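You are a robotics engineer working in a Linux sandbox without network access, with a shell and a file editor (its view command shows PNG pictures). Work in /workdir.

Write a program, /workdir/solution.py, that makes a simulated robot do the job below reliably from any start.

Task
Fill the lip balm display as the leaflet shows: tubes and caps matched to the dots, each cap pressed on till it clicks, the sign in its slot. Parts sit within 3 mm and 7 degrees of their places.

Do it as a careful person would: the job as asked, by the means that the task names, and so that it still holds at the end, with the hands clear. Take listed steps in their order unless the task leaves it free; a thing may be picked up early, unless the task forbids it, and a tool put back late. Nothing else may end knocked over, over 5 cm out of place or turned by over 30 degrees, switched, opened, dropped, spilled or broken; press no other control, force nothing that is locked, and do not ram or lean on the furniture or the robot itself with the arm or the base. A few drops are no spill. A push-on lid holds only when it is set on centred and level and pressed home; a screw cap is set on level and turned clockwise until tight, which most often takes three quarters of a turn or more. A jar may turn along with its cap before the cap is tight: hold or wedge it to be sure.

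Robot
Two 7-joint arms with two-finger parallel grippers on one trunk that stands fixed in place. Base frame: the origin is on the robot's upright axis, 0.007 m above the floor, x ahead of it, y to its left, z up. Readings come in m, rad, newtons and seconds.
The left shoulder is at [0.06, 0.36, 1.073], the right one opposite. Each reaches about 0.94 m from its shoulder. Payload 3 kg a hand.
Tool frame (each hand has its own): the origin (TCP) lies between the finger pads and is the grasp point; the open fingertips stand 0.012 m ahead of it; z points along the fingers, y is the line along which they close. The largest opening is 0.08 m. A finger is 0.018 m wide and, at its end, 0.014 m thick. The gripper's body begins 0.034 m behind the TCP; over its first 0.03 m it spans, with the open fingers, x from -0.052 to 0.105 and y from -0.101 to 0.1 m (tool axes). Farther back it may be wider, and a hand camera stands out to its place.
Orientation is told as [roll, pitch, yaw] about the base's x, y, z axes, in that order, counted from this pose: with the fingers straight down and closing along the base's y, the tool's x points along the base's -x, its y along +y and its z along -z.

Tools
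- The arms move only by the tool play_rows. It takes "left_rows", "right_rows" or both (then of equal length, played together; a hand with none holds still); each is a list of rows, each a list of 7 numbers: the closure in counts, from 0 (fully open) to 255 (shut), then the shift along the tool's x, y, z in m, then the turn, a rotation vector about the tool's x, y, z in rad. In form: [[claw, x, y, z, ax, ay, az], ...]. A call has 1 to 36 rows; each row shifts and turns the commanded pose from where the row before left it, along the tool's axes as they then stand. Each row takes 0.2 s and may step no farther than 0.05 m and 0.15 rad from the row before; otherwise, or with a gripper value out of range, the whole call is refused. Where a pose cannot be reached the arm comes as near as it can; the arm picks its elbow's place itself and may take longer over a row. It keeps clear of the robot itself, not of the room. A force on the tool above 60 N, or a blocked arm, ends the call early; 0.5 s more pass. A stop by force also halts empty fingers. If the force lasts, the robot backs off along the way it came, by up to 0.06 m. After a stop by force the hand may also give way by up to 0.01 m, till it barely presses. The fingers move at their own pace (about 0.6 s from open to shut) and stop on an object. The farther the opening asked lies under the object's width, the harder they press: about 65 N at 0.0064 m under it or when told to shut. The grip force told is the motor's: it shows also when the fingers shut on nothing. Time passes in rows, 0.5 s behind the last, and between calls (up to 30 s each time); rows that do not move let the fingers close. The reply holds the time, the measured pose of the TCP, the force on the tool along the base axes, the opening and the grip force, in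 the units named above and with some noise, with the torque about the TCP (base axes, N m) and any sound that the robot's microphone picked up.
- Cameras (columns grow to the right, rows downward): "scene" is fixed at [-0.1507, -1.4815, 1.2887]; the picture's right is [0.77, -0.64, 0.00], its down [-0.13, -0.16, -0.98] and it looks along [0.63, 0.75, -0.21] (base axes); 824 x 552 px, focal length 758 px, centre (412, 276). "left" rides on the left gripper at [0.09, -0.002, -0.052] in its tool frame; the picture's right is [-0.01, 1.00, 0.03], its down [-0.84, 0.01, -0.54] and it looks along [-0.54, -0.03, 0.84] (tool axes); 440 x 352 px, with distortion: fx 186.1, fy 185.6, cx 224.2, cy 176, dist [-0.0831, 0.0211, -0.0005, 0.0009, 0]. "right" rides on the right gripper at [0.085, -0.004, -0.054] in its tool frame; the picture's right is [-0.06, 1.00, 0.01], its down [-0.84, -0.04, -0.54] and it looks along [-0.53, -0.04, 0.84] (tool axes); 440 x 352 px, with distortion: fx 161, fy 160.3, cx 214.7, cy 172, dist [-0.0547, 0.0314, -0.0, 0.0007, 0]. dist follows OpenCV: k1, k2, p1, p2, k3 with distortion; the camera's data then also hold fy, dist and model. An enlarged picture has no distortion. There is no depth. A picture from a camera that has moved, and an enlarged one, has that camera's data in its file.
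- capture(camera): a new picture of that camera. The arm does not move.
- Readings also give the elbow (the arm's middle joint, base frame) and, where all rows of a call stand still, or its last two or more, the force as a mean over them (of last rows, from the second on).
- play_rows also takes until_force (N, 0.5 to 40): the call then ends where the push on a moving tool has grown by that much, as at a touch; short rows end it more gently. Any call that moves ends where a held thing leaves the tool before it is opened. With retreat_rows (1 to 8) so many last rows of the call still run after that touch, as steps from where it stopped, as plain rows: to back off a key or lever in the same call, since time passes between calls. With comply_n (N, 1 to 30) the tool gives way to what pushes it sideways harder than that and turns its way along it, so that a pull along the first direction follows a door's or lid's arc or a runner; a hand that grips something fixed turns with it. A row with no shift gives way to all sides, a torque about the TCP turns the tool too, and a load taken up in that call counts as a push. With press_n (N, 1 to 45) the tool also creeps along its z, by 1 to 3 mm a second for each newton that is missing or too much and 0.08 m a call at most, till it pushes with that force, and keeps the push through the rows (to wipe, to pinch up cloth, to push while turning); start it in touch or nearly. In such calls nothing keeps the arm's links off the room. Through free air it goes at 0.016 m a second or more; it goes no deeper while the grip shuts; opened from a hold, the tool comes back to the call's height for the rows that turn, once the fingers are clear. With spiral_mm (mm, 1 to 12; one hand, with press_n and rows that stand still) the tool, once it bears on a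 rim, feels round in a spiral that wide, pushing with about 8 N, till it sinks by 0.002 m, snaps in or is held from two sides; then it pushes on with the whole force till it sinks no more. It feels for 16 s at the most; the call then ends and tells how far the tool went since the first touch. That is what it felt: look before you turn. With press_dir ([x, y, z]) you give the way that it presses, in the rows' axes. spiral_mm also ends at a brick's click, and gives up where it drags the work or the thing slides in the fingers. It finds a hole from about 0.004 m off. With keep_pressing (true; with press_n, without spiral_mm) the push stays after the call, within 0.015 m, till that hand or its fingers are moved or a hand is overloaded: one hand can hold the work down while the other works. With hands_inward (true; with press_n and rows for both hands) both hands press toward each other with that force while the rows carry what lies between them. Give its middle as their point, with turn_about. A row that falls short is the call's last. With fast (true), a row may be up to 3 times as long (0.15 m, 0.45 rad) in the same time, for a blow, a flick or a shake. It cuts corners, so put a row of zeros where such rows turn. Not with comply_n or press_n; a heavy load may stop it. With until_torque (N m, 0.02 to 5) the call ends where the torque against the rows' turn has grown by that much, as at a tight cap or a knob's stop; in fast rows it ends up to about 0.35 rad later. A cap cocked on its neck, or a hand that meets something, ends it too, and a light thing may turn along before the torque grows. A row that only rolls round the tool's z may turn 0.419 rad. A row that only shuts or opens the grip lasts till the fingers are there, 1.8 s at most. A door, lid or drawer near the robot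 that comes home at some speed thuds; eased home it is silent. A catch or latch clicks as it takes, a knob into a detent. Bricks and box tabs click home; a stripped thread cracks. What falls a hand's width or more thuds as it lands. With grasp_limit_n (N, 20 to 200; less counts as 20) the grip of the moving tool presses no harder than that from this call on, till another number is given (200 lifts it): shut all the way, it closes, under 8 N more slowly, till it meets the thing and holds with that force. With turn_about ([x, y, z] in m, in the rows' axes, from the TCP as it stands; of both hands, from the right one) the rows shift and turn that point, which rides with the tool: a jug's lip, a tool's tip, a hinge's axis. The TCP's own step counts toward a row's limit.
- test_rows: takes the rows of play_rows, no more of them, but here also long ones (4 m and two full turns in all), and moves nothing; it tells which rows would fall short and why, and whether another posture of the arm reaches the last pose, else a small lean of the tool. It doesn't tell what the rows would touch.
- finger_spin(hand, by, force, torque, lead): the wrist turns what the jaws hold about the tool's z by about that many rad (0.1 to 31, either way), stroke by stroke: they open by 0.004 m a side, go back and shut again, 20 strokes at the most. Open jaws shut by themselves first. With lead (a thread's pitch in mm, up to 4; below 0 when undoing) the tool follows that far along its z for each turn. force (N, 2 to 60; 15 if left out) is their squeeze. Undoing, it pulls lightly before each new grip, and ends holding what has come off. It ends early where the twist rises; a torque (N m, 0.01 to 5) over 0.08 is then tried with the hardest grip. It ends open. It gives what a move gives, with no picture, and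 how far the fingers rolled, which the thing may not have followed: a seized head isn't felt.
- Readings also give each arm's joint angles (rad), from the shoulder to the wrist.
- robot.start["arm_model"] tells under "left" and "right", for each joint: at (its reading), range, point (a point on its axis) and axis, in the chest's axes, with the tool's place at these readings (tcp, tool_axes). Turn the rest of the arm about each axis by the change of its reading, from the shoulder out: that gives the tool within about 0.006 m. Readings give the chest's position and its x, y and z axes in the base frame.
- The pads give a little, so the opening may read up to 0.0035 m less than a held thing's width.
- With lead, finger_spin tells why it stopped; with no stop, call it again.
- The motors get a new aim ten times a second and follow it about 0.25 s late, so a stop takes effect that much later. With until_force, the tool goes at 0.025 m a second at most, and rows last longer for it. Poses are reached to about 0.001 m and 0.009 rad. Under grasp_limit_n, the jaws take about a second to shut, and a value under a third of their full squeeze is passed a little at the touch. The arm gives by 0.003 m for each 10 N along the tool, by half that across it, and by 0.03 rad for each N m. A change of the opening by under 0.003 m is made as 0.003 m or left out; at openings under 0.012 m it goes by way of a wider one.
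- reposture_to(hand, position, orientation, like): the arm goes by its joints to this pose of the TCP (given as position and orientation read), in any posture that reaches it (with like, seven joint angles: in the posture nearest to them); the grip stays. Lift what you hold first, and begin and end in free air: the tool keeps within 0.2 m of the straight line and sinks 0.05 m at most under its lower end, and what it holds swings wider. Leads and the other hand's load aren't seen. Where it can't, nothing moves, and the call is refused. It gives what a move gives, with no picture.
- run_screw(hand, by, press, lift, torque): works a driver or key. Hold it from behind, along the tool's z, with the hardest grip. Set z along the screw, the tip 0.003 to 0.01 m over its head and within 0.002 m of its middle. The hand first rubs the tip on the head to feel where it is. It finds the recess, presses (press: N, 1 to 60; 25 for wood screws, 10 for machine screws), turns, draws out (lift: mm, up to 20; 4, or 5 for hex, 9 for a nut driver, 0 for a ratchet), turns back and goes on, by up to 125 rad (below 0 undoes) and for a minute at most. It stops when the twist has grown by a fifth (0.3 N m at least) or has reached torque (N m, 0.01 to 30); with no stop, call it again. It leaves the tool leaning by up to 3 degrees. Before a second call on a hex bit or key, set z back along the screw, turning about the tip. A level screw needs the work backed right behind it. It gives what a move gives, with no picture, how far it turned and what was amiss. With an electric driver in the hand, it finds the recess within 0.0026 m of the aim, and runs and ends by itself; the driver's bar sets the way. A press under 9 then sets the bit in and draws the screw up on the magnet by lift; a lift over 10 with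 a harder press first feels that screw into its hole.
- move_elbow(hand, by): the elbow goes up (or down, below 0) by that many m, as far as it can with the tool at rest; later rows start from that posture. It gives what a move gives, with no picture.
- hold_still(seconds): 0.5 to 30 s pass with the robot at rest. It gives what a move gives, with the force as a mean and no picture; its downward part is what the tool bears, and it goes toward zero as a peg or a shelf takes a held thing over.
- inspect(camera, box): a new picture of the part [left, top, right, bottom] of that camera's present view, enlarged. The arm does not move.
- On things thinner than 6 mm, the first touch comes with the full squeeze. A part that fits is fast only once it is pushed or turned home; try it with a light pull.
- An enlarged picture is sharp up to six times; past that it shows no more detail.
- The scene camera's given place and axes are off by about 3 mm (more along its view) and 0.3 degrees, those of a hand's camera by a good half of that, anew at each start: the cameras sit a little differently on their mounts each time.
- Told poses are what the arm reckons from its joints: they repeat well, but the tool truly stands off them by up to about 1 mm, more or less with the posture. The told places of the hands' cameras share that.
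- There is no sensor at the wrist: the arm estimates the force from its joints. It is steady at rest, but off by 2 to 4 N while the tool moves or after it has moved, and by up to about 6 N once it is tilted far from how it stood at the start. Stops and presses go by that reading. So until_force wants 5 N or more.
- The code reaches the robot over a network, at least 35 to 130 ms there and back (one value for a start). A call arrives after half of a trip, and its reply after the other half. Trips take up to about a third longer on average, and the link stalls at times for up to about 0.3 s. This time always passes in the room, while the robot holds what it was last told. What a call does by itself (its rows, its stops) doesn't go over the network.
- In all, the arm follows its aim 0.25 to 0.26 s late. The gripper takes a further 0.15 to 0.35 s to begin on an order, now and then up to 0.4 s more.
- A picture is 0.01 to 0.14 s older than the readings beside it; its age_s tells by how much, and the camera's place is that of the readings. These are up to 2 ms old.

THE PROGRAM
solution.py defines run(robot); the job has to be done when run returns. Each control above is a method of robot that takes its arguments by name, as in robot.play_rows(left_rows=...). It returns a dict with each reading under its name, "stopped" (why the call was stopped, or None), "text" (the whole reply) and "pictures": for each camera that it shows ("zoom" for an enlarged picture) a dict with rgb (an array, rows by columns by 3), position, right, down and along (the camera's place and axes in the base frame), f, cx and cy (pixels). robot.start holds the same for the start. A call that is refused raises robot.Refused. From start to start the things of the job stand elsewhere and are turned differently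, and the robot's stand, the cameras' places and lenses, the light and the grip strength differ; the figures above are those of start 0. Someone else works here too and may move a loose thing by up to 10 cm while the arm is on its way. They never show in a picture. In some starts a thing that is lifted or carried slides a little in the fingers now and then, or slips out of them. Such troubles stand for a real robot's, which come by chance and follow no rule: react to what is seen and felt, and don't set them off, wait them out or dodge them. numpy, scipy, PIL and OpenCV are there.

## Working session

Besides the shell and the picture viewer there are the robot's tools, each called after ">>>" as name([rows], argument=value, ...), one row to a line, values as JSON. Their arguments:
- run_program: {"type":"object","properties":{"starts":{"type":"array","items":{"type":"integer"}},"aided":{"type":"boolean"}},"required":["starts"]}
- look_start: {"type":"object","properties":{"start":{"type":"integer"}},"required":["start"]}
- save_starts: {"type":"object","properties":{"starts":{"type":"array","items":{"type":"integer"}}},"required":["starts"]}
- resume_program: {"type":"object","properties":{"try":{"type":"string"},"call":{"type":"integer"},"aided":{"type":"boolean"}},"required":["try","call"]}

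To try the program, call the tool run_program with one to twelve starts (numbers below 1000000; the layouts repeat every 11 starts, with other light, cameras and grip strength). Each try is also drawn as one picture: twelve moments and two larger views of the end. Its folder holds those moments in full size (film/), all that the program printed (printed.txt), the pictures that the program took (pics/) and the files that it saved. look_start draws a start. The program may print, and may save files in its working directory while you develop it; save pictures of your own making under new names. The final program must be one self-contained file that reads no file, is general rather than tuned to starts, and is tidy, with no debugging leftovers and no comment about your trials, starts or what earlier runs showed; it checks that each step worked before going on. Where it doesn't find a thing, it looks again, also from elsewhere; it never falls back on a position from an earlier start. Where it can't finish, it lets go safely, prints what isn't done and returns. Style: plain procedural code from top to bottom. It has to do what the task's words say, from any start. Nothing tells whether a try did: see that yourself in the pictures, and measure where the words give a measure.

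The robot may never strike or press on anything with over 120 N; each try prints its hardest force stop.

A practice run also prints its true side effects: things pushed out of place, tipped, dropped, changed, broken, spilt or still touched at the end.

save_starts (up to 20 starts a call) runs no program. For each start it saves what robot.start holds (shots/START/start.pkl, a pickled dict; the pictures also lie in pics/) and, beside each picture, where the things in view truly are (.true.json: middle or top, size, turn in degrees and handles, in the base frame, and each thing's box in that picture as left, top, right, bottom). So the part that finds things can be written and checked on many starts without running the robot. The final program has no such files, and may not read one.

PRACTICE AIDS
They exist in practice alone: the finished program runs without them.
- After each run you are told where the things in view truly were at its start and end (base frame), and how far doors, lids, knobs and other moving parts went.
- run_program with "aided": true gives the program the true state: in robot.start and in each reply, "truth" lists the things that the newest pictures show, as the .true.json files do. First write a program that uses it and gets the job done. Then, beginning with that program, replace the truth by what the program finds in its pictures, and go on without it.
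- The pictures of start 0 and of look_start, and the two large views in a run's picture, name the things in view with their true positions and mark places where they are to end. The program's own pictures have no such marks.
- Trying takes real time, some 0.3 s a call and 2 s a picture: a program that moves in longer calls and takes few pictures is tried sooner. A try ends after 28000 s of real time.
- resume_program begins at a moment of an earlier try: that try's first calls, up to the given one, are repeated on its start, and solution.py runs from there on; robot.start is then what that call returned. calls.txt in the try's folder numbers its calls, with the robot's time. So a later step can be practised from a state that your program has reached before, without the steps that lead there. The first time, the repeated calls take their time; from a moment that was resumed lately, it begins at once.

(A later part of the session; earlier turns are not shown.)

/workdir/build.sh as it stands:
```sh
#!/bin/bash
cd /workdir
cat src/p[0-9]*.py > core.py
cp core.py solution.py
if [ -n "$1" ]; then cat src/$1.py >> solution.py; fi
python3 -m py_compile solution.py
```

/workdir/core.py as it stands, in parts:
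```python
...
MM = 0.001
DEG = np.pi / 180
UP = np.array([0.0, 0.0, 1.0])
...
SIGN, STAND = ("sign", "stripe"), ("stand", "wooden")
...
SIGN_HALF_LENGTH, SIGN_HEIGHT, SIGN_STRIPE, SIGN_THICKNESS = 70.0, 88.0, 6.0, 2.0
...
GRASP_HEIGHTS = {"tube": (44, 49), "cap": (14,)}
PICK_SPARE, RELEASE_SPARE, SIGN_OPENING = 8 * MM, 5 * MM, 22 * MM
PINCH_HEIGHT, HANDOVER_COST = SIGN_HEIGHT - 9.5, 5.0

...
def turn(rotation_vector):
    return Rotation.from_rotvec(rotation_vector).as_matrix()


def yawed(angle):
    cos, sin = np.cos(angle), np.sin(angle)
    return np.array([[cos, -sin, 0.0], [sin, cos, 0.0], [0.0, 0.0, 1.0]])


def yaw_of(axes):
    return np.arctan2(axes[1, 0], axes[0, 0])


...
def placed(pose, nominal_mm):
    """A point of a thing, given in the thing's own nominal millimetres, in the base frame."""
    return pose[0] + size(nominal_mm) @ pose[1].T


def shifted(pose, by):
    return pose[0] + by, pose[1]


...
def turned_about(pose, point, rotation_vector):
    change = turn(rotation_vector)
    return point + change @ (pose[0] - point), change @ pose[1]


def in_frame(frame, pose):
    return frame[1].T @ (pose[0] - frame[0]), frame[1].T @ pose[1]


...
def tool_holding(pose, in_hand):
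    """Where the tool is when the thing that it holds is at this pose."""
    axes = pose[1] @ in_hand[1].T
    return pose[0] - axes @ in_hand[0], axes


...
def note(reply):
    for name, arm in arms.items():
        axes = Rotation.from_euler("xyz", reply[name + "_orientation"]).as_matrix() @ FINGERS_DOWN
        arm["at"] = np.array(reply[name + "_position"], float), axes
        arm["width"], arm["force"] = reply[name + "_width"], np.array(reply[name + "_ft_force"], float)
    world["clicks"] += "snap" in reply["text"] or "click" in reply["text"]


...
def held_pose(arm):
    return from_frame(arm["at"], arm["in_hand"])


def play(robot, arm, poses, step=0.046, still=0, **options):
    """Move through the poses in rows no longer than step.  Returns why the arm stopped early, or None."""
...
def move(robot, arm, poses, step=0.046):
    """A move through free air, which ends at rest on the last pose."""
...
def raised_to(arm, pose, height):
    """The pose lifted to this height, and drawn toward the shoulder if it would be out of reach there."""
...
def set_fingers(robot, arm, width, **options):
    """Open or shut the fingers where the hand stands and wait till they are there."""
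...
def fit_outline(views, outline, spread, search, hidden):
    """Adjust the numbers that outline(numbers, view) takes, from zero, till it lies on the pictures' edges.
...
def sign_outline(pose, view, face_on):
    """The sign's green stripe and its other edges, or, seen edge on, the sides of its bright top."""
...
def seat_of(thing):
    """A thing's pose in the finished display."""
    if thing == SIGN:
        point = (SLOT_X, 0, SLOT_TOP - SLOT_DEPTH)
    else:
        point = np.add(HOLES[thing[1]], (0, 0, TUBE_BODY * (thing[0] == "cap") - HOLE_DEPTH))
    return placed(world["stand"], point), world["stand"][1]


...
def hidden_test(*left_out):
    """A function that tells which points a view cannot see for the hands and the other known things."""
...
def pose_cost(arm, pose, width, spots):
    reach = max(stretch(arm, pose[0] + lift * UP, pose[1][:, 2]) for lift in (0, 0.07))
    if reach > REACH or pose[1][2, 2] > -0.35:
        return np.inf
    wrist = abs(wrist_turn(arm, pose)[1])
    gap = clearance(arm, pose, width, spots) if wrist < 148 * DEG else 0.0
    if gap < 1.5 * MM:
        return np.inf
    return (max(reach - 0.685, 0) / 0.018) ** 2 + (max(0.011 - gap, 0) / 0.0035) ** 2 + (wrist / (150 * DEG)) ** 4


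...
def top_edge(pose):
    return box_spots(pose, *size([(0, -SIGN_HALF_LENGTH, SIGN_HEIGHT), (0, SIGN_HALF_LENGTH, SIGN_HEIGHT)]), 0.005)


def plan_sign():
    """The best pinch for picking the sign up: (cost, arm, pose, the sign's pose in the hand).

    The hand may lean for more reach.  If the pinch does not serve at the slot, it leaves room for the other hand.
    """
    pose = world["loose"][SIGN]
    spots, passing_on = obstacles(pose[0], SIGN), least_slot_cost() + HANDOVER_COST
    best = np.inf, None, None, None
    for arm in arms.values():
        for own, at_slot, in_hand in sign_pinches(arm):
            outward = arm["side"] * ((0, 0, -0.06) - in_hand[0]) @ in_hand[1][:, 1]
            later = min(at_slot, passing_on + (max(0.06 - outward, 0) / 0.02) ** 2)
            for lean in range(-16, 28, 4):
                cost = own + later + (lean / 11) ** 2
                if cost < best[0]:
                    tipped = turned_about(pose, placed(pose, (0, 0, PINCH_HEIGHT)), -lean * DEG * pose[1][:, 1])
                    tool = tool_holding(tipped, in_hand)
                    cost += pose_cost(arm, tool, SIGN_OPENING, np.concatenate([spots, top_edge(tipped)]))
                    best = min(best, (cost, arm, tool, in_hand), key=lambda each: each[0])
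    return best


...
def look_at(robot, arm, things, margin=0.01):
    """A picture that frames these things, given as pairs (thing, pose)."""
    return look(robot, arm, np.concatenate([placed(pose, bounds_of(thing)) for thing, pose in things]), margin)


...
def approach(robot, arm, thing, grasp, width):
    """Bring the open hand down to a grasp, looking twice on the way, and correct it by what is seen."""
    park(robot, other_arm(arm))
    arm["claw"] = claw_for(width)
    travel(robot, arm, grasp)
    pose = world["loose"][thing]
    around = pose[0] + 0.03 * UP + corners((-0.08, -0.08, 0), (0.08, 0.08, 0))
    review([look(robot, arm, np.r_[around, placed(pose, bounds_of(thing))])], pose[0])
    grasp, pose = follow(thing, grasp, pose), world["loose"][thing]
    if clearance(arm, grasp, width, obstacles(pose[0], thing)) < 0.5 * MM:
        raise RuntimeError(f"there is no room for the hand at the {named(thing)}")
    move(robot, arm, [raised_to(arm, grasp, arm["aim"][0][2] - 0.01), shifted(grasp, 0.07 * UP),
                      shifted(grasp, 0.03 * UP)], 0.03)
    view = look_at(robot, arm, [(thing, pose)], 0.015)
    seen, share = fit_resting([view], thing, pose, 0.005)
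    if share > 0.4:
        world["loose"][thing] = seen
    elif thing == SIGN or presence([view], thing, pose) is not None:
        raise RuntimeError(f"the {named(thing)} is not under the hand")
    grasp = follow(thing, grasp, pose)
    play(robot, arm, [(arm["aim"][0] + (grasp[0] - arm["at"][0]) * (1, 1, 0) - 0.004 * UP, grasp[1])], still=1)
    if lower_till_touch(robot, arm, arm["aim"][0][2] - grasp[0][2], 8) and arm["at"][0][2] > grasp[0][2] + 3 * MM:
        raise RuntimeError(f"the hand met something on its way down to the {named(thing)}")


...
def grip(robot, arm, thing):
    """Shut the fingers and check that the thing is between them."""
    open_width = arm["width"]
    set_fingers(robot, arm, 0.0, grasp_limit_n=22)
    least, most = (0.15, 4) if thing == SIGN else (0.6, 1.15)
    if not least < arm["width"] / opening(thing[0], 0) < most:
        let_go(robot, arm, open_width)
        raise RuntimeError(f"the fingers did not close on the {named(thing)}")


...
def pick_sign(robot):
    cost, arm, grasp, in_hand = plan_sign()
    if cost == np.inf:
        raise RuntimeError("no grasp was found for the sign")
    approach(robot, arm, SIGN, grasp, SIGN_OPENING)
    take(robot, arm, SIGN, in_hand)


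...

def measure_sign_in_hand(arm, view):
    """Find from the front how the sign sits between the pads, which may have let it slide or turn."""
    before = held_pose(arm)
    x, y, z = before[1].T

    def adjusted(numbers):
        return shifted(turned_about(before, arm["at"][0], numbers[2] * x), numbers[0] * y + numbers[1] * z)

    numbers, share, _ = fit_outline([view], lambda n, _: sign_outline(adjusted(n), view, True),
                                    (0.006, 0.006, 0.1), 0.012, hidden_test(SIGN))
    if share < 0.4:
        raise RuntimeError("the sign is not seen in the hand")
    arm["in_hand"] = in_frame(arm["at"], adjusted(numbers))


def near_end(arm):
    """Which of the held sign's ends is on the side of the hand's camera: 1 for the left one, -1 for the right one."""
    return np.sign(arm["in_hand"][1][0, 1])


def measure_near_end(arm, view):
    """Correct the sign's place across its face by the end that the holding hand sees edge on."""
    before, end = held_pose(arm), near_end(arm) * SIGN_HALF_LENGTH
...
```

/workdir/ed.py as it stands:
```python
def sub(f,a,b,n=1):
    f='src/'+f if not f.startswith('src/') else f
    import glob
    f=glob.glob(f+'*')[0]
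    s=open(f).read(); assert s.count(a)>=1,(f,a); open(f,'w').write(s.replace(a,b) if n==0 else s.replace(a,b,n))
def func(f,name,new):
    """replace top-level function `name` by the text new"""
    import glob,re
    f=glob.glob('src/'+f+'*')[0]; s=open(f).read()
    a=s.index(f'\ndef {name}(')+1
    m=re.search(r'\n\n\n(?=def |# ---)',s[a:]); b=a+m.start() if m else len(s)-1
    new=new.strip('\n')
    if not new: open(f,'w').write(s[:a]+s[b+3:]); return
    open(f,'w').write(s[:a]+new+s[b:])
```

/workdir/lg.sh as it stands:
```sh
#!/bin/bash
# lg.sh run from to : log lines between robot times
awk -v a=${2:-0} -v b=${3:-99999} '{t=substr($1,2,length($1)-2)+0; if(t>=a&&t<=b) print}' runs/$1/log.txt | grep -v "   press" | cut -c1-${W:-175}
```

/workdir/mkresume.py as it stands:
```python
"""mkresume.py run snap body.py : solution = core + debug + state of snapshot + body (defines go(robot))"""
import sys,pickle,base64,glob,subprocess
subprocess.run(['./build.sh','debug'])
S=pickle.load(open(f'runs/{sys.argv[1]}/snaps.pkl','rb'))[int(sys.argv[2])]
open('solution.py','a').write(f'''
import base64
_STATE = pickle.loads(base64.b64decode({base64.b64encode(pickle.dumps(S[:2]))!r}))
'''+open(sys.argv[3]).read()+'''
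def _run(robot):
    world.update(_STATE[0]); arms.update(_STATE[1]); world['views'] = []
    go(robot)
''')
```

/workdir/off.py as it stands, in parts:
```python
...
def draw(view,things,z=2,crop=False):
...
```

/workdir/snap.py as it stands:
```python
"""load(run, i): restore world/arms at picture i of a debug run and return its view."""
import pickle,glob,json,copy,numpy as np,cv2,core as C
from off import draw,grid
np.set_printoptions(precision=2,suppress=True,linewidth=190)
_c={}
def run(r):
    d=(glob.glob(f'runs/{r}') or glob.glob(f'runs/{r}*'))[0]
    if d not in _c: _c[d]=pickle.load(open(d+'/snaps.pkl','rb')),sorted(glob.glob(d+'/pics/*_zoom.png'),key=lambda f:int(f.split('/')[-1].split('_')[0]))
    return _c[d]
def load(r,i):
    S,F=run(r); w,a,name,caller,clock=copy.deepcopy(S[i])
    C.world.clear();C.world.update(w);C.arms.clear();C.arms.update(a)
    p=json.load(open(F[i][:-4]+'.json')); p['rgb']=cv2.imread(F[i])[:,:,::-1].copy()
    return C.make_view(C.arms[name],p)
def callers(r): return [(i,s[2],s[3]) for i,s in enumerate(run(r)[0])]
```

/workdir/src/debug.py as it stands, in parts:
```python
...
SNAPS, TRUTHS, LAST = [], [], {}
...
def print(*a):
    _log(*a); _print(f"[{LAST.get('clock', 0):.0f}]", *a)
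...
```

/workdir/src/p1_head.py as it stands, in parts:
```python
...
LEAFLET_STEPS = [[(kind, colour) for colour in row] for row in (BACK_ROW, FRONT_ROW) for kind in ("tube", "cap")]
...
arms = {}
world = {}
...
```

```bash
cd /workdir; cat > e1.py <<'E'
from ed import *
sub('p5','for lift in (0, 0.07))','for lift in (0, 0.035))')
sub('p6','''[raised_to(arm, grasp, arm["aim"][0][2] - 0.01), shifted(grasp, 0.07 * UP),
                      shifted(grasp, 0.03 * UP)]''','''[raised_to(arm, grasp, height) for height in heights]''')
sub('p6','''    move(robot, arm, [raised_to(arm, grasp, height)''','''    heights = arm["aim"][0][2] - 0.01, grasp[0][2] + 0.06, grasp[0][2] + 0.03
    move(robot, arm, [raised_to(arm, grasp, height)''')
sub('p5','''            for lean in range(-16, 28, 4):
                cost = own + later + (lean / 11) ** 2
                if cost < best[0]:
                    tipped = turned_about(pose, placed(pose, (0, 0, PINCH_HEIGHT)), -lean * DEG * pose[1][:, 1])
                    tool = tool_holding(tipped, in_hand)
                    cost += pose_cost(arm, tool, SIGN_OPENING, np.concatenate([spots, top_edge(tipped)]))
''','''            for lean in sorted(range(-10, 22, 2), key=abs):
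                cost = own + later + (lean / 6) ** 2
                if cost < best[0]:
                    tipped = tipped_sign(pose, lean * DEG)
                    tool = tool_holding(tipped, in_hand)
                    cost += pose_cost(arm, tool, SIGN_PICK_OPENING, np.concatenate([spots, top_edge(tipped)]))
''')
sub('p5','''def plan_sign():''','''def tipped_sign(pose, lean):
    """The sign leaning toward the robot: about its foot as far as its holder allows, then about the pinch."""
    at_foot = np.clip(lean, -HOLDER_PLAY, HOLDER_PLAY)
    pose = turned_about((pose[0], yawed(yaw_of(pose[1]))), pose[0], -at_foot * pose[1][:, 1])
    return turned_about(pose, placed(pose, (0, 0, PINCH_HEIGHT)), (at_foot - lean) * pose[1][:, 1])


def plan_sign():''')
sub('p1','PICK_SPARE, RELEASE_SPARE, SIGN_OPENING = 8 * MM, 5 * MM, 22 * MM\nPINCH_HEIGHT, HANDOVER_COST = SIGN_HEIGHT - 9.5, 5.0',
 'PICK_SPARE, RELEASE_SPARE, SIGN_OPENING, SIGN_PICK_OPENING = 8 * MM, 5 * MM, 22 * MM, 34 * MM\nPINCH_HEIGHT, HOLDER_PLAY, HANDOVER_COST = SIGN_HEIGHT - 10.0, 5 * DEG, 5.0')
sub('p6','approach(robot, arm, SIGN, grasp, SIGN_OPENING)','approach(robot, arm, SIGN, grasp, SIGN_PICK_OPENING)')
E
python3 e1.py && ./build.sh && python3 t_tmp.py | cut -c1-150
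```

```text
0 [ 0.767 -0.03 ] -22 [ 0.831 -0.288] -5 right cost 0.6 slot 0.0 lean 0 picklean 2 (-10, -25, -1) 0.3s 
1 [ 0.787 -0.039] -8 [ 0.872 -0.28 ] -4 right cost 5.8 slot 1.3 lean 3 picklean 10 (-10, -48, -1) 0.3s 
2 [ 0.781 -0.065] 4 [ 0.871 -0.317] -5 right cost 4.7 slot 1.9 lean 3 picklean 8 (-10, -50, -1) 0.4s 
3 [0.766 0.146] -14 [ 0.866 -0.101] 15 right cost 13.7 slot inf lean 0 picklean 14 (0, -46, -1) 0.5s HANDOVER 4.0 (-40, 48, 1) (np.float64(1.500197299
4 [ 0.789 -0.059] 2 [ 0.851 -0.303] -6 right cost 5.7 slot 2.5 lean 3 picklean 8 (-10, -47, -1) 0.3s 
5 [0.806 0.038] -18 [ 0.865 -0.219] 0 right cost 4.2 slot 0.5 lean 0 picklean 8 (-30, -49, -1) 0.3s 
6 [0.785 0.104] -13 [ 0.887 -0.112] 3 right cost 16.3 slot 2.3 lean 3 picklean 20 (-30, -50, -1) 0.4s 
7 [ 0.779 -0.002] 13 [ 0.881 -0.231] -2 right cost 12.0 slot 12.4 lean 12 picklean 12 (0, -49, -1) 0.4s HANDOVER 2.2 (-30, 51, 1) (np.float64(2.098227
8 [0.806 0.076] 21 [ 0.904 -0.167] 3 right cost 17.2 slot inf lean 0 picklean 18 (-10, -47, -1) 0.4s HANDOVER 1.7 (-30, 48, 1) (np.float64(7.353089622
9 [ 0.779 -0.052] -17 [ 0.838 -0.284] -10 right cost 0.7 slot 0.0 lean 0 picklean 2 (-20, -25, -1) 0.3s 
10 [0.777 0.019] -3 [ 0.897 -0.224] 1 right cost 11.9 slot 1.8 lean 3 picklean 16 (-20, -51, -1) 0.4s 
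r [ 0.794 -0.011] -21 [ 0.855 -0.232] 12 right cost 3.4 slot 0.4 lean 0 picklean 8 (-20, -25, -1) 0.3s 
r [0.792 0.09 ] 2 [ 0.904 -0.131] -15 right cost 10.6 slot 13.7 lean 12 picklean 6 (-30, -49, -1) 0.3s HANDOVER 1.8 (-20, 48, 1) (np.float64(0.7043986
r [ 0.804 -0.063] 11 [ 0.873 -0.281] 1 right cost 14.7 slot 12.4 lean 12 picklean 12 (0, -50, -1) 0.3s HANDOVER 4.3 (-40, 52, 1) (np.float64(1.8538816
r [0.778 0.023] -22 [ 0.845 -0.207] 4 right cost 5.0 slot 0.1 lean 0 picklean 12 (-20, -24, -1) 0.3s 
r [0.793 0.014] 23 [ 0.907 -0.214] 5 right cost 16.3 slot inf lean 0 picklean 16 (0, -46, -1) 0.4s HANDOVER 2.5 (-40, 48, 1) (np.float64(1.04564785483
r [0.796 0.016] -17 [ 0.896 -0.223] -6 right cost 5.4 slot 0.6 lean 0 picklean 10 (-20, -48, -1) 0.3s 
r [0.787 0.126] 20 [ 0.867 -0.11 ] -5 right cost 8.6 slot inf lean 0 picklean 8 (-10, -49, -1) 0.3s HANDOVER 1.7 (-30, 50, 1) (np.float64(4.3984253989
r [0.792 0.004] -5 [ 0.901 -0.252] 4 right cost 13.5 slot 2.4 lean 3 picklean 18 (-20, -50, -1) 0.3s 
r [0.769 0.113] 13 [ 0.842 -0.104] -13 right cost 6.1 slot inf lean 0 picklean 2 (-10, -47, -1) 0.3s HANDOVER 1.7 (-30, 48, 1) (np.float64(0.000180750
r [ 0.78  -0.037] -2 [ 0.884 -0.293] -13 right cost 2.4 slot 0.1 lean 0 picklean 4 (-30, -50, -1) 0.3s 
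r [ 0.783 -0.026] -19 [ 0.875 -0.278] 5 right cost 7.1 slot 0.7 lean 0 picklean 14 (-20, -1, -1) 0.3s 
r [0.774 0.137] -6 [ 0.84  -0.095] 13 left cost 9.1 slot 0.2 lean 0 picklean 14 (-30, 26, 1) 0.3s 
r [0.785 0.14 ] 0 [ 0.868 -0.093] 15 right cost 14.1 slot inf lean 0 picklean 14 (0, -47, -1) 0.4s HANDOVER 2.5 (-40, 49, 1) (np.float64(0.00220524670
r [0.808 0.031] 12 [ 0.895 -0.207] 9 right cost 15.1 slot inf lean 0 picklean 14 (0, -50, -1) 0.3s HANDOVER 2.1 (-30, 51, 1) (np.float64(0.34392350762
r [0.784 0.092] 10 [ 0.895 -0.172] 7 right cost 15.6 slot inf lean 0 picklean 16 (0, -46, -1) 0.4s HANDOVER 2.5 (-40, 48, 1) (np.float64(0.00029053596
r none
r [0.772 0.144] 18 [ 0.877 -0.097] -8 right cost 8.5 slot inf lean 0 picklean 6 (-20, -48, -1) 0.3s HANDOVER 1.1 (-20, 48, 1) (np.float64(0.0001033921
r [0.801 0.133] -11 [ 0.891 -0.11 ] 13 right cost 30.1 slot inf lean 0 picklean 20 (-10, -49, -1) 0.4s HANDOVER 13.0 (-30, 50, 1) (np.float64(11.27356
r [0.767 0.091] 5 [ 0.828 -0.136] -15 right cost 6.1 slot 13.8 lean 12 picklean 0 (-10, -49, -1) 0.3s HANDOVER 1.7 (-30, 51, 1) (np.float64(0.00063156
r [0.799 0.043] 20 [ 0.863 -0.177] -13 right cost 7.1 slot inf lean 0 picklean 2 (-20, -47, -1) 0.3s HANDOVER 1.3 (-20, 47, 1) (np.float64(3.817242166
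```

```bash
cd /workdir && sed -i 's/SIGN_HEIGHT - 10.0, 5 \* DEG/SIGN_HEIGHT - 16.0, 5 * DEG/' src/p1_head.py && ./build.sh && python3 t_tmp.py | cut -c1-150 | head -11; ./build.sh debug; cat >> solution.py <<'E'
LEAFLET_STEPS[:] = [[SIGN]]
_w = work_on
def work_on(robot, things):
    if SIGN not in world['loose'] and not any(a['held'] for a in arms.values()): raise SystemExit
    _w(robot, things)
E
```

```text
0 [ 0.767 -0.03 ] -22 [ 0.831 -0.288] -5 right cost 1.0 slot 0.3 lean 0 picklean 4 (-10, -25, -1) 0.3s 
1 [ 0.787 -0.039] -8 [ 0.872 -0.28 ] -4 right cost 7.4 slot 0.5 lean 0 picklean 14 (-20, -48, -1) 0.4s 
2 [ 0.781 -0.065] 4 [ 0.871 -0.317] -5 right cost 6.2 slot 2.4 lean 3 picklean 10 (-10, -50, -1) 0.4s 
3 [0.766 0.146] -14 [ 0.866 -0.101] 15 right cost 14.7 slot inf lean 0 picklean 16 (0, -46, -1) 0.5s HANDOVER 4.3 (-40, 48, 1) (np.float64(1.847671013
4 [ 0.789 -0.059] 2 [ 0.851 -0.303] -6 right cost 8.5 slot 3.3 lean 3 picklean 10 (-20, -47, -1) 0.4s 
5 [0.806 0.038] -18 [ 0.865 -0.219] 0 right cost 5.3 slot 0.6 lean 0 picklean 10 (-30, -49, -1) 0.3s 
6 [0.785 0.104] -13 [ 0.887 -0.112] 3 right cost 18.6 slot 2.7 lean 3 picklean 20 (-30, -50, -1) 0.4s 
7 [ 0.779 -0.002] 13 [ 0.881 -0.231] -2 right cost 13.2 slot 12.9 lean 12 picklean 14 (0, -49, -1) 0.4s HANDOVER 2.2 (-30, 51, 1) (np.float64(2.098227
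8 [0.806 0.076] 21 [ 0.904 -0.167] 3 right cost 18.4 slot inf lean 0 picklean 18 (0, -46, -1) 0.4s HANDOVER 2.5 (-40, 48, 1) (np.float64(0.02357692673
9 [ 0.779 -0.052] -17 [ 0.838 -0.284] -10 right cost 1.0 slot 0.1 lean 0 picklean 4 (-20, -1, -1) 0.3s 
10 [0.777 0.019] -3 [ 0.897 -0.224] 1 right cost 13.7 slot 2.2 lean 3 picklean 18 (-20, -51, -1) 0.4s 
```

>>> run_program(starts=[8,19,10], aided=true)

```text
start 8: the program ran to its end; ended at 260 s after 170 calls; force stops 0; side effects: wj balm header is still touched; picture: runs/017_start8/film.png
truly, at the start (base frame, m): lip balm display stand middle [0.806, 0.076, 0.766], turned -69.0 degrees; open lip balm tube middle [0.74, 0.222, 0.769], turned -2.0 degrees; open lip balm tube middle [0.805, 0.33, 0.769], turned -77.0 degrees; open lip balm tube middle [0.77, 0.25, 0.769], turned 163.0 degrees; open lip balm tube middle [0.813, 0.267, 0.769], turned 147.0 degrees; open lip balm tube middle [0.8, 0.209, 0.769], turned 143.0 degrees; open lip balm tube middle [0.82, 0.298, 0.769], turned -81.0 degrees; open lip balm tube middle [0.778, 0.302, 0.769], turned -102.0 degrees; header sign middle [0.904, -0.167, 0.78], turned 93.0 degrees; lip balm cap middle [0.76, -0.21, 0.748], turned 176.0 degrees; lip balm cap middle [0.819, -0.114, 0.748], turned 91.0 degrees; lip balm cap middle [0.837, -0.27, 0.748], turned 179.0 degrees; lip balm cap middle [0.802, -0.196, 0.748], turned -119.0 degrees; lip balm cap middle [0.75, -0.171, 0.748], turned -117.0 degrees; lip balm cap middle [0.823, -0.169, 0.748], turned -154.0 degrees; lip balm cap middle [0.754, -0.133, 0.748], turned 101.0 degrees
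truly, at the end (base frame, m): lip balm display stand middle [0.806, 0.076, 0.766], turned -69.0 degrees; open lip balm tube middle [0.74, 0.222, 0.769], turned -2.0 degrees; open lip balm tube middle [0.805, 0.33, 0.769], turned -77.0 degrees; open lip balm tube middle [0.77, 0.25, 0.769], turned 163.0 degrees; open lip balm tube middle [0.813, 0.267, 0.769], turned 147.0 degrees; open lip balm tube middle [0.8, 0.209, 0.769], turned 143.0 degrees; open lip balm tube middle [0.82, 0.298, 0.769], turned -81.0 degrees; open lip balm tube middle [0.778, 0.302, 0.769], turned -102.0 degrees; header sign middle [0.533, -0.4, 0.984], turned 0.0 degrees; lip balm cap middle [0.76, -0.21, 0.748], turned 176.0 degrees; lip balm cap middle [0.819, -0.114, 0.748], turned 91.0 degrees; lip balm cap middle [0.837, -0.27, 0.748], turned 179.0 degrees; lip balm cap middle [0.802, -0.196, 0.748], turned -119.0 degrees; lip balm cap middle [0.75, -0.171, 0.748], turned -117.0 degrees; lip balm cap middle [0.823, -0.169, 0.748], turned -154.0 degrees; lip balm cap middle [0.754, -0.133, 0.748], turned 101.0 degrees
[51] Trouble: the sign is not seen in the hand
[84] Trouble: the sign is not seen in the hand
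[117] Trouble: the sign is not seen in the hand
[151] Trouble: the sign is not seen in the hand
[185] Trouble: the sign is not seen in the hand
[220] Trouble: the sign is not seen in the hand
[253] Trouble: the sign is not seen in the hand
[260] Not done: sign

start 19: the program ran to its end; ended at 105 s after 63 calls; force stops 0; side effects: none; picture: runs/017_start19/film.png
truly, at the start (base frame, m): lip balm display stand middle [0.806, 0.076, 0.766], turned -69.0 degrees; open lip balm tube middle [0.74, 0.222, 0.769], turned -2.0 degrees; open lip balm tube middle [0.805, 0.33, 0.769], turned -77.0 degrees; open lip balm tube middle [0.769, 0.251, 0.769], turned 163.0 degrees; open lip balm tube middle [0.813, 0.268, 0.769], turned 147.0 degrees; open lip balm tube middle [0.8, 0.209, 0.769], turned 143.0 degrees; open lip balm tube middle [0.82, 0.298, 0.769], turned -81.0 degrees; open lip balm tube middle [0.778, 0.302, 0.769], turned -102.0 degrees; header sign middle [0.904, -0.166, 0.78], turned 93.0 degrees; lip balm cap middle [0.761, -0.209, 0.748], turned 176.0 degrees; lip balm cap middle [0.819, -0.113, 0.748], turned 91.0 degrees; lip balm cap middle [0.837, -0.269, 0.748], turned 179.0 degrees; lip balm cap middle [0.802, -0.195, 0.748], turned -119.0 degrees; lip balm cap middle [0.75, -0.17, 0.748], turned -117.0 degrees; lip balm cap middle [0.823, -0.169, 0.748], turned -154.0 degrees; lip balm cap middle [0.754, -0.133, 0.748], turned 101.0 degrees
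truly, at the end (base frame, m): lip balm display stand middle [0.806, 0.076, 0.766], turned -69.0 degrees; open lip balm tube middle [0.74, 0.222, 0.769], turned -2.0 degrees; open lip balm tube middle [0.805, 0.33, 0.769], turned -77.0 degrees; open lip balm tube middle [0.769, 0.251, 0.769], turned 163.0 degrees; open lip balm tube middle [0.813, 0.268, 0.769], turned 147.0 degrees; open lip balm tube middle [0.8, 0.209, 0.769], turned 143.0 degrees; open lip balm tube middle [0.82, 0.298, 0.769], turned -81.0 degrees; open lip balm tube middle [0.778, 0.302, 0.769], turned -102.0 degrees; header sign middle [0.848, 0.091, 0.818], turned 111.0 degrees; lip balm cap middle [0.761, -0.209, 0.748], turned 176.0 degrees; lip balm cap middle [0.819, -0.113, 0.748], turned 91.0 degrees; lip balm cap middle [0.837, -0.269, 0.748], turned 179.0 degrees; lip balm cap middle [0.802, -0.195, 0.748], turned -119.0 degrees; lip balm cap middle [0.75, -0.17, 0.748], turned -117.0 degrees; lip balm cap middle [0.823, -0.169, 0.748], turned -154.0 degrees; lip balm cap middle [0.754, -0.133, 0.748], turned 101.0 degrees
[104] The display is filled.

start 10: the program ran to its end; ended at 71 s after 51 calls; force stops 0; side effects: none; picture: runs/017_start10/film.png
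truly, at the start (base frame, m): lip balm display stand middle [0.777, 0.019, 0.777], turned -93.0 degrees; open lip balm tube middle [0.769, 0.311, 0.779], turned -154.0 degrees; open lip balm tube middle [0.834, 0.335, 0.779], turned 172.0 degrees; open lip balm tube middle [0.822, 0.212, 0.779], turned 94.0 degrees; open lip balm tube middle [0.747, 0.257, 0.779], turned -43.0 degrees; open lip balm tube middle [0.744, 0.222, 0.779], turned -17.0 degrees; open lip balm tube middle [0.831, 0.26, 0.779], turned -1.0 degrees; open lip balm tube middle [0.806, 0.181, 0.779], turned -158.0 degrees; header sign middle [0.897, -0.224, 0.791], turned 91.0 degrees; lip balm cap middle [0.802, -0.211, 0.757], turned 132.0 degrees; lip balm cap middle [0.738, -0.256, 0.757], turned -71.0 degrees; lip balm cap middle [0.802, -0.267, 0.757], turned 45.0 degrees; lip balm cap middle [0.733, -0.165, 0.757], turned 13.0 degrees; lip balm cap middle [0.808, -0.296, 0.757], turned 85.0 degrees; lip balm cap middle [0.801, -0.166, 0.757], turned -36.0 degrees; lip balm cap middle [0.747, -0.214, 0.757], turned -36.0 degrees
truly, at the end (base frame, m): lip balm display stand middle [0.777, 0.019, 0.777], turned -93.0 degrees; open lip balm tube middle [0.769, 0.311, 0.779], turned -154.0 degrees; open lip balm tube middle [0.834, 0.335, 0.779], turned 172.0 degrees; open lip balm tube middle [0.822, 0.212, 0.779], turned 94.0 degrees; open lip balm tube middle [0.747, 0.257, 0.779], turned -43.0 degrees; open lip balm tube middle [0.744, 0.222, 0.779], turned -17.0 degrees; open lip balm tube middle [0.831, 0.26, 0.779], turned -1.0 degrees; open lip balm tube middle [0.806, 0.181, 0.779], turned -158.0 degrees; header sign middle [0.823, 0.016, 0.832], turned 87.0 degrees; lip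 balm cap middle [0.802, -0.211, 0.757], turned 132.0 degrees; lip balm cap middle [0.738, -0.256, 0.757], turned -71.0 degrees; lip balm cap middle [0.802, -0.267, 0.757], turned 45.0 degrees; lip balm cap middle [0.733, -0.165, 0.757], turned 13.0 degrees; lip balm cap middle [0.808, -0.296, 0.757], turned 85.0 degrees; lip balm cap middle [0.801, -0.166, 0.757], turned -36.0 degrees; lip balm cap middle [0.747, -0.214, 0.757], turned -36.0 degrees
[70] The display is filled.
```

```bash
cd /workdir && for r in 19 10; do W=200 ./lg.sh 017_start$r 16 60; echo; done; W=200 ./lg.sh 017_start8 14 55; ./build.sh; python3 - <<'E'
from snap import *
import cv2
I=[]
for r in ('017_start8','017_start19'):
    cs=callers(r)
    for i in [c[0] for c in cs if 'hand_over' in c[2]][:1]:
        v=load(r,i); I.append(draw(v,{C.SIGN:C.held_pose(C.arms['right'])}))
        T=pickle.load(open(f'runs/{r}/truths.pkl','rb'))[i]; T=T['things'] if isinstance(T,dict) else T
        print([t for t in T if 'header' in t['name']], C.placed(C.held_pose(C.arms['right']),(0,0,44))*1e3)
cv2.imwrite('v/a.png',np.hstack([cv2.resize(x,(700,560)) for x in I[:2]]))
E
```

```text
[16] find_things #13 0.78 views=12
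[16] survey #13 mat=0.7393 k=0.9234 stand=[803.98  75.21 739.42] 20.6 loose=15 lying=[] errors=[]
[16] plan_sign #13 cost=17.9 right p=[ 898.06 -213.04  808.58] spin=93 tilt=18 stretch=0.710 [-46.17   0.    69.88] slot=(inf, 0.0)
[43] take #15 ('sign', 'stripe') w=2.3 in_hand=[-46.17   0.    69.88] ang=0.0
[50] measure_sign_in_hand #16 in_hand=[-45.13   0.    70.78] ang=0.1 err=[-0.02 -1.24  0.45] true tilt=0 mine=0.2
[53] plan_take_over #16 cost=2.5 left p=[689.79  47.26 971.7 ] spin=-90 tilt=40 stretch=0.570 giver right p=[689.8 -46.1 973.3] spin=90 tilt=0 stretch=0.624

[43] take #15 ('sign', 'stripe') w=2.0 in_hand=[-22.14   0.    87.32] ang=-20.0
[51] measure_sign_in_hand #17 in_hand=[-14.2    0.    98.61] ang=-20.5 err=[ 0.03 -1.72 -0.11] true tilt=3 mine=3.2
[51] corner_depths #17 [-16.93 -16.52] at [-0.12 -3.27 16.73] F=[ 0.6 -0.1  0.1]
[52] measure_sign_in_hand #19 in_hand=[-14.28   0.    98.6 ] ang=-20.4 err=[ 0.31 -1.11  0.01] true tilt=5 mine=5.1
[52] corner_depths #19 [ -8.22 -18.05] at [-0.62  3.75 13.14] F=[-0.5  0.2  0.1]
[52] measure_near_end #19 in_hand=[-14.28   0.    98.6 ] ang=-20.4
[56] measure_sign_in_hand #20 in_hand=[-14.1   0.   98.5] ang=-20.4 err=[-0.1  -1.28 -0.02] true tilt=5 mine=5.1
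[56] corner_depths #20 [ 4.89 -5.1 ] at [0.03 2.66 0.11] F=[ 0.  -0.2  0.7]
[59] measure_sign_in_hand #21 in_hand=[-13.51   0.    98.86] ang=-20.4 err=[ 0.23 -1.82 -0.29] true tilt=3 mine=3.3
[59] corner_depths #21 [18.25 18.27] at [  1.59  -0.95 -18.26] F=[ 0.7 -0.1  1.7]
[59] enter_slot #21 True lean=3 aside=0.0

[15] find_things #13 0.78 views=12
[15] survey #13 mat=0.7394 k=0.9233 stand=[803.81  76.55 739.38] 21.0 loose=15 lying=[] errors=[]
[15] plan_sign #13 cost=18.1 right p=[ 899.08 -212.25  808.07] spin=93 tilt=18 stretch=0.711 [-46.16   0.    69.88] slot=(inf, 0.0)
[44] take #15 ('sign', 'stripe') w=1.7 in_hand=[-46.16   0.    69.88] ang=0.0
[51] Trouble: the sign is not seen in the hand
[{'name': 'header sign', 'centre': [0.69, -0.003, 0.93], 'size': [0.129, 0.002, 0.081], 'yaw': 90.0, 'tilt': 1, 'foot_top_z': [0.888, 0.972]}] [690.03  -0.25 944.09]
[{'name': 'header sign', 'centre': [0.69, 0.0, 0.943], 'size': [0.129, 0.002, 0.081], 'yaw': 90.0, 'tilt': 0, 'foot_top_z': [0.902, 0.984]}] [689.98  -0.13 944.35]
```

View /workdir/v/a.png

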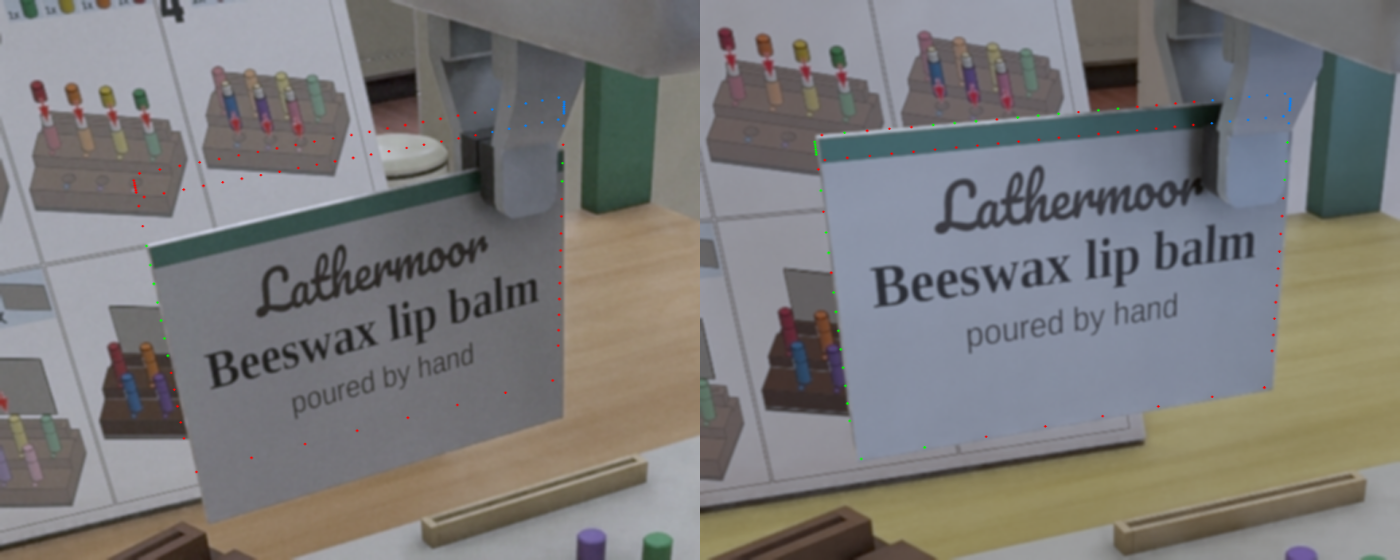

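```bash
cd /workdir && sed -n 24,32p runs/017_start8/calls.txt; sed -n 24,32p runs/017_start10/calls.txt; cat > b1.py <<'E'
def sign_truth(robot, arm, what):
    look_at(robot, arm, [(SIGN, world['loose'][SIGN])], 0.02)
    T = LAST['truth']; T = T['things'] if isinstance(T, dict) else T
    t = [t for t in T if 'header' in t['name']][0]
    print(what, t['centre'], t['tilt'], t['foot_top_z'], arm['force'], arm['width'], 'in hand', (t['centre'] - arm['at'][0]) @ arm['at'][1] * 1e3)
def go(robot):
    arm = arms['right']
    note(robot.start); arm['aim'] = arm['at']
    sign_truth(robot, arm, 'before')
    arm['claw'] = 255
    for i in range(2):
        play(robot, arm, [], still=3, grasp_limit_n=22)
        sign_truth(robot, arm, 'shut')
    for i in range(6):
        play(robot, arm, [shifted(arm['aim'], 0.0059 * UP)], still=0)
        sign_truth(robot, arm, 'lift')
    for i in range(3):
        play(robot, arm, [shifted(arm['aim'], np.array([-0.04, 0, 0.03]))], still=0)
        sign_truth(robot, arm, 'carry')
E
python3 mkresume.py 017_start8 15 b1.py
```

```text
24 33.0 s play_rows
25 33.1 s inspect
26 34.1 s play_rows
27 36.2 s play_rows
28 40.1 s play_rows
29 41.3 s play_rows
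30 43.2 s play_rows
31 44.4 s play_rows
32 47.6 s play_rows
24 33.4 s play_rows
25 33.5 s inspect
26 34.5 s play_rows
27 36.4 s play_rows
28 39.7 s play_rows
29 40.9 s play_rows
30 43.0 s play_rows
31 46.3 s play_rows
32 46.4 s inspect
```

>>> resume_program(try="017_start8", call=27, aided=true)

```text
start 8: the program ran to its end; ended at 50 s after 23 calls; force stops 0; side effects: wj balm header is still touched; picture: runs/018_start8/film.png
truly, at the start (base frame, m): lip balm display stand middle [0.806, 0.076, 0.766], turned -69.0 degrees; open lip balm tube middle [0.74, 0.222, 0.769], turned -2.0 degrees; open lip balm tube middle [0.805, 0.33, 0.769], turned -77.0 degrees; open lip balm tube middle [0.77, 0.25, 0.769], turned 163.0 degrees; open lip balm tube middle [0.813, 0.267, 0.769], turned 147.0 degrees; open lip balm tube middle [0.8, 0.209, 0.769], turned 143.0 degrees; open lip balm tube middle [0.82, 0.298, 0.769], turned -81.0 degrees; open lip balm tube middle [0.778, 0.302, 0.769], turned -102.0 degrees; header sign middle [0.904, -0.167, 0.78], turned 93.0 degrees; lip balm cap middle [0.76, -0.21, 0.748], turned 176.0 degrees; lip balm cap middle [0.819, -0.114, 0.748], turned 91.0 degrees; lip balm cap middle [0.837, -0.27, 0.748], turned 179.0 degrees; lip balm cap middle [0.802, -0.196, 0.748], turned -119.0 degrees; lip balm cap middle [0.75, -0.171, 0.748], turned -117.0 degrees; lip balm cap middle [0.823, -0.169, 0.748], turned -154.0 degrees; lip balm cap middle [0.754, -0.133, 0.748], turned 101.0 degrees
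truly, at the end (base frame, m): lip balm display stand middle [0.806, 0.076, 0.766], turned -69.0 degrees; open lip balm tube middle [0.74, 0.222, 0.769], turned -2.0 degrees; open lip balm tube middle [0.805, 0.33, 0.769], turned -77.0 degrees; open lip balm tube middle [0.77, 0.25, 0.769], turned 163.0 degrees; open lip balm tube middle [0.813, 0.267, 0.769], turned 147.0 degrees; open lip balm tube middle [0.8, 0.209, 0.769], turned 143.0 degrees; open lip balm tube middle [0.82, 0.298, 0.769], turned -81.0 degrees; open lip balm tube middle [0.778, 0.302, 0.769], turned -102.0 degrees; header sign middle [0.795, -0.172, 0.893], turned 93.0 degrees; lip balm cap middle [0.76, -0.21, 0.748], turned 176.0 degrees; lip balm cap middle [0.819, -0.114, 0.748], turned 91.0 degrees; lip balm cap middle [0.837, -0.27, 0.748], turned 179.0 degrees; lip balm cap middle [0.802, -0.196, 0.748], turned -119.0 degrees; lip balm cap middle [0.75, -0.171, 0.748], turned -117.0 degrees; lip balm cap middle [0.823, -0.169, 0.748], turned -154.0 degrees; lip balm cap middle [0.754, -0.133, 0.748], turned 101.0 degrees
[36] before [0.904, -0.167, 0.78] 0 [0.739, 0.82] [1.3 1.5 1.2] 0.0342 in hand [-45.28   4.78  28.24]
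[40] shut [0.916, -0.171, 0.769] 23 [0.731, 0.807] [1.  1.7 2.7] 0.0017 in hand [-40.58  -1.69  43.47]
[42] shut [0.916, -0.171, 0.769] 23 [0.731, 0.807] [0.9 1.8 2.6] 0.0017 in hand [-40.64  -1.67  43.51]
[42] lift [0.915, -0.172, 0.773] 23 [0.734, 0.812] [-0.3  1.  -0.8] 0.0017 in hand [-40.2   -1.    43.36]
[43] lift [0.915, -0.172, 0.78] 22 [0.741, 0.818] [-0.3  1.3 -1.1] 0.0017 in hand [-40.    -1.13  42.8 ]
[44] lift [0.914, -0.172, 0.786] 22 [0.747, 0.825] [ 0.4  1.2 -0.5] 0.0017 in hand [-39.64  -0.11  43.15]
[45] lift [0.914, -0.172, 0.791] 22 [0.752, 0.83] [0.6 1.5 0.3] 0.0017 in hand [-39.74  -0.15  43.06]
[46] lift [0.914, -0.171, 0.798] 22 [0.759, 0.837] [0.9 1.4 0. ] 0.0017 in hand [-40.83  -0.44  42.74]
[47] lift [0.915, -0.172, 0.803] 22 [0.763, 0.842] [ 0.6  1.6 -0.6] 0.0017 in hand [-40.07  -0.96  42.63]
[48] carry [0.874, -0.172, 0.833] 22 [0.794, 0.872] [1.1 1.6 0.8] 0.0017 in hand [-40.66  -0.21  42.65]
[49] carry [0.834, -0.172, 0.863] 22 [0.824, 0.902] [1.1 2.  0.6] 0.0017 in hand [-39.99  -0.24  43.14]
[50] carry [0.795, -0.172, 0.893] 22 [0.854, 0.932] [-0.2  2.2  0.1] 0.0017 in hand [-40.15  -0.6   42.77]
```

```bash
cd /workdir && python3 mkresume.py 017_start10 15 b1.py
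```

```text
(no output)
```

>>> resume_program(try="017_start10", call=27, aided=true)

```text
start 10: the program ran to its end; ended at 50 s after 23 calls; force stops 0; side effects: wj balm header is still touched; picture: runs/019_start10/film.png
truly, at the start (base frame, m): lip balm display stand middle [0.777, 0.019, 0.777], turned -93.0 degrees; open lip balm tube middle [0.769, 0.311, 0.779], turned -154.0 degrees; open lip balm tube middle [0.834, 0.335, 0.779], turned 172.0 degrees; open lip balm tube middle [0.822, 0.212, 0.779], turned 94.0 degrees; open lip balm tube middle [0.747, 0.257, 0.779], turned -43.0 degrees; open lip balm tube middle [0.744, 0.222, 0.779], turned -17.0 degrees; open lip balm tube middle [0.831, 0.26, 0.779], turned -1.0 degrees; open lip balm tube middle [0.806, 0.181, 0.779], turned -158.0 degrees; header sign middle [0.897, -0.224, 0.791], turned 91.0 degrees; lip balm cap middle [0.802, -0.211, 0.757], turned 132.0 degrees; lip balm cap middle [0.738, -0.256, 0.757], turned -71.0 degrees; lip balm cap middle [0.802, -0.267, 0.757], turned 45.0 degrees; lip balm cap middle [0.733, -0.165, 0.757], turned 13.0 degrees; lip balm cap middle [0.808, -0.296, 0.757], turned 85.0 degrees; lip balm cap middle [0.801, -0.166, 0.757], turned -36.0 degrees; lip balm cap middle [0.747, -0.214, 0.757], turned -36.0 degrees
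truly, at the end (base frame, m): lip balm display stand middle [0.777, 0.019, 0.777], turned -93.0 degrees; open lip balm tube middle [0.769, 0.311, 0.779], turned -154.0 degrees; open lip balm tube middle [0.834, 0.335, 0.779], turned 172.0 degrees; open lip balm tube middle [0.822, 0.212, 0.779], turned 94.0 degrees; open lip balm tube middle [0.747, 0.257, 0.779], turned -43.0 degrees; open lip balm tube middle [0.744, 0.222, 0.779], turned -17.0 degrees; open lip balm tube middle [0.831, 0.26, 0.779], turned -1.0 degrees; open lip balm tube middle [0.806, 0.181, 0.779], turned -158.0 degrees; header sign middle [0.789, -0.229, 0.907], turned 91.0 degrees; lip balm cap middle [0.802, -0.211, 0.757], turned 132.0 degrees; lip balm cap middle [0.738, -0.256, 0.757], turned -71.0 degrees; lip balm cap middle [0.802, -0.267, 0.757], turned 45.0 degrees; lip balm cap middle [0.733, -0.165, 0.757], turned 13.0 degrees; lip balm cap middle [0.808, -0.296, 0.757], turned 85.0 degrees; lip balm cap middle [0.801, -0.166, 0.757], turned -36.0 degrees; lip balm cap middle [0.747, -0.214, 0.757], turned -36.0 degrees
[36] before [0.897, -0.224, 0.791] 0 [0.748, 0.835] [ 0.7 -0.8  1.1] 0.0337 in hand [-38.97   7.81  46.08]
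[40] shut [0.909, -0.228, 0.781] 24 [0.74, 0.823] [ 0.7 -0.7  1.1] 0.002 in hand [-30.12   0.71  57.13]
[41] shut [0.909, -0.228, 0.781] 24 [0.74, 0.823] [ 0.7 -0.9  1.1] 0.002 in hand [-30.09   0.75  57.21]
[42] lift [0.909, -0.228, 0.788] 24 [0.746, 0.829] [ 1.4 -0.7 -2. ] 0.002 in hand [-30.2   -0.18  56.3 ]
[43] lift [0.909, -0.228, 0.794] 24 [0.753, 0.836] [ 1.3 -1.  -2. ] 0.002 in hand [-29.82   0.4   57.05]
[44] lift [0.909, -0.228, 0.8] 24 [0.758, 0.841] [ 1.  -1.3 -1.2] 0.002 in hand [-30.57  -0.09  56.15]
[44] lift [0.909, -0.228, 0.805] 24 [0.764, 0.847] [ 0.6 -0.7 -0.7] 0.002 in hand [-30.07   0.32  56.95]
[45] lift [0.909, -0.228, 0.811] 24 [0.77, 0.853] [ 0.9 -0.6 -1.1] 0.002 in hand [-29.79   0.55  56.85]
[46] lift [0.909, -0.229, 0.817] 24 [0.776, 0.859] [ 0.8 -0.9 -1.9] 0.002 in hand [-29.74   0.05  56.95]
[47] carry [0.869, -0.229, 0.847] 24 [0.805, 0.888] [ 1.3 -0.1 -0.1] 0.002 in hand [-30.09   0.4   56.33]
[48] carry [0.829, -0.229, 0.877] 24 [0.835, 0.918] [ 2.  -0.4 -0.6] 0.002 in hand [-29.32  -0.01  56.36]
[49] carry [0.789, -0.229, 0.906] 24 [0.865, 0.948] [ 1.3 -1.5 -0.5] 0.002 in hand [-29.87   0.39  57.31]
```

```bash
cd /workdir; cat > e1.py <<'E'
from ed import *
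sub('p6','''    set_fingers(robot, arm, 0.0, grasp_limit_n=22)
''','''    if thing == SIGN:
        # Shut briskly, so that the tipping sign has no time to sink between the pads.
        set_fingers(robot, arm, 0.0, grasp_limit_n=200)
    set_fingers(robot, arm, 0.0, grasp_limit_n=22)
''')
func('p6','measure_sign_in_hand','''
def measure_sign_in_hand(arm, view):
    """Find from the front how the sign sits between the pads, which may have let it slide or turn."""
    before, hidden = held_pose(arm), hidden_test(SIGN)
    x, y, z = before[1].T

    def adjusted(pose, numbers):
        return shifted(turned_about(pose, arm["at"][0], numbers[2] * x), numbers[0] * y + numbers[1] * z)

    results = []
    for swing, slide in product((0, -10, 10, -20, 20, -32, 32), (0, -8, -16, 6)):
        start = adjusted(before, (0, slide * MM, swing * DEG))
        numbers, share, _ = fit_outline([view], lambda n, _: sign_outline(adjusted(start, n), view, True),
                                        (0.006, 0.005, 0.1), 0.01, hidden)
        results.append((share, adjusted(start, numbers)))
        if share > 0.7:
            break
    share, pose = max(results, key=lambda each: each[0])
    if share < 0.4:
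        raise RuntimeError("the sign is not seen in the hand")
    arm["in_hand"] = in_frame(arm["at"], pose)
''')
E
python3 e1.py; ./build.sh; cat > t_tmp2.py <<'E'
from snap import *
import time
fo=C.fit_outline
log=[]
def f(*a,**k):
    r=fo(*a,**k); log.append(round(r[1],2)); return r
C.fit_outline=f
for r in ('017_start8','017_start19','017_start10','014_start1','014_start3','014_start7'):
    T=pickle.load(open(f'runs/{r}/truths.pkl','rb'))
    for i,n,c in callers(r):
        if ('hand_over' in c or 'view_of_sign' in c) and i<30:
            v=load(r,i); arm=[a for a in C.arms.values() if a['held']]
            if not arm: continue
            log.clear(); t0=time.time()
            try: C.measure_sign_in_hand(arm[0],v)
            except RuntimeError as e: print(e)
            t=T[i]['things'] if isinstance(T[i],dict) else T[i]; t=[x for x in t if 'header' in x['name']][0]
            print(r,i,(C.placed(C.held_pose(arm[0]),(0,0,44))-t['centre'])*1e3,log[:6],len(log),f'{time.time()-t0:.2f}')
E
python3 t_tmp2.py
```

```text
017_start8 16 [ 0.    1.24 -1.51] [np.float64(0.3), np.float64(0.92)] 2 0.03
017_start8 29 [-0.51  0.15 -1.11] [np.float64(0.27), np.float64(0.91)] 2 0.03
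017_start19 16 [-0.02 -1.24  0.45] [np.float64(0.89)] 1 0.02
017_start19 18 [-0.6   0.93 -1.46] [np.float64(0.92)] 1 0.02
017_start19 20 [-1.12  0.37 -0.6 ] [np.float64(0.92)] 1 0.02
017_start19 21 [-0.33  0.94 -0.79] [np.float64(0.97)] 1 0.02
017_start19 22 [-0.76  0.8  -1.54] [np.float64(0.97)] 1 0.02
017_start10 17 [ 0.18 -0.9  -2.06] [np.float64(0.29), np.float64(0.9)] 2 0.03
017_start10 19 [ 0.47 -0.03 -1.83] [np.float64(0.83)] 1 0.02
017_start10 20 [ 0.03 -0.57 -1.73] [np.float64(0.87)] 1 0.02
017_start10 21 [ 0.41 -0.42 -2.  ] [np.float64(0.81)] 1 0.02
014_start1 18 [-0.21  0.17  0.11] [np.float64(0.96)] 1 0.02
014_start1 20 [-0.47  0.39  0.58] [np.float64(0.96)] 1 0.01
014_start1 21 [0.17 0.38 0.31] [np.float64(0.97)] 1 0.01
014_start1 22 [ 0.08  0.07 -0.29] [np.float64(1.0)] 1 0.02
014_start3 16 [-0.01 -0.03  0.7 ] [np.float64(0.82)] 1 0.02
014_start3 18 [0.48 0.95 0.57] [np.float64(0.91)] 1 0.01
014_start3 20 [1.04 1.46 0.31] [np.float64(0.94)] 1 0.01
014_start3 21 [ 0.22  1.14 -0.18] [np.float64(0.95)] 1 0.01
014_start3 22 [1.13 0.87 0.34] [np.float64(0.9)] 1 0.02
014_start7 16 [-0.18 -1.18 -0.64] [np.float64(0.74)] 1 0.02
014_start7 18 [ 0.17 -1.5   0.27] [np.float64(0.98)] 1 0.02
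014_start7 20 [-0.3  -0.57 -0.03] [np.float64(1.0)] 1 0.01
014_start7 21 [-0.18 -0.59 -0.33] [np.float64(0.99)] 1 0.01
014_start7 22 [ 0.06 -0.43  0.34] [np.float64(0.99)] 1 0.02
```

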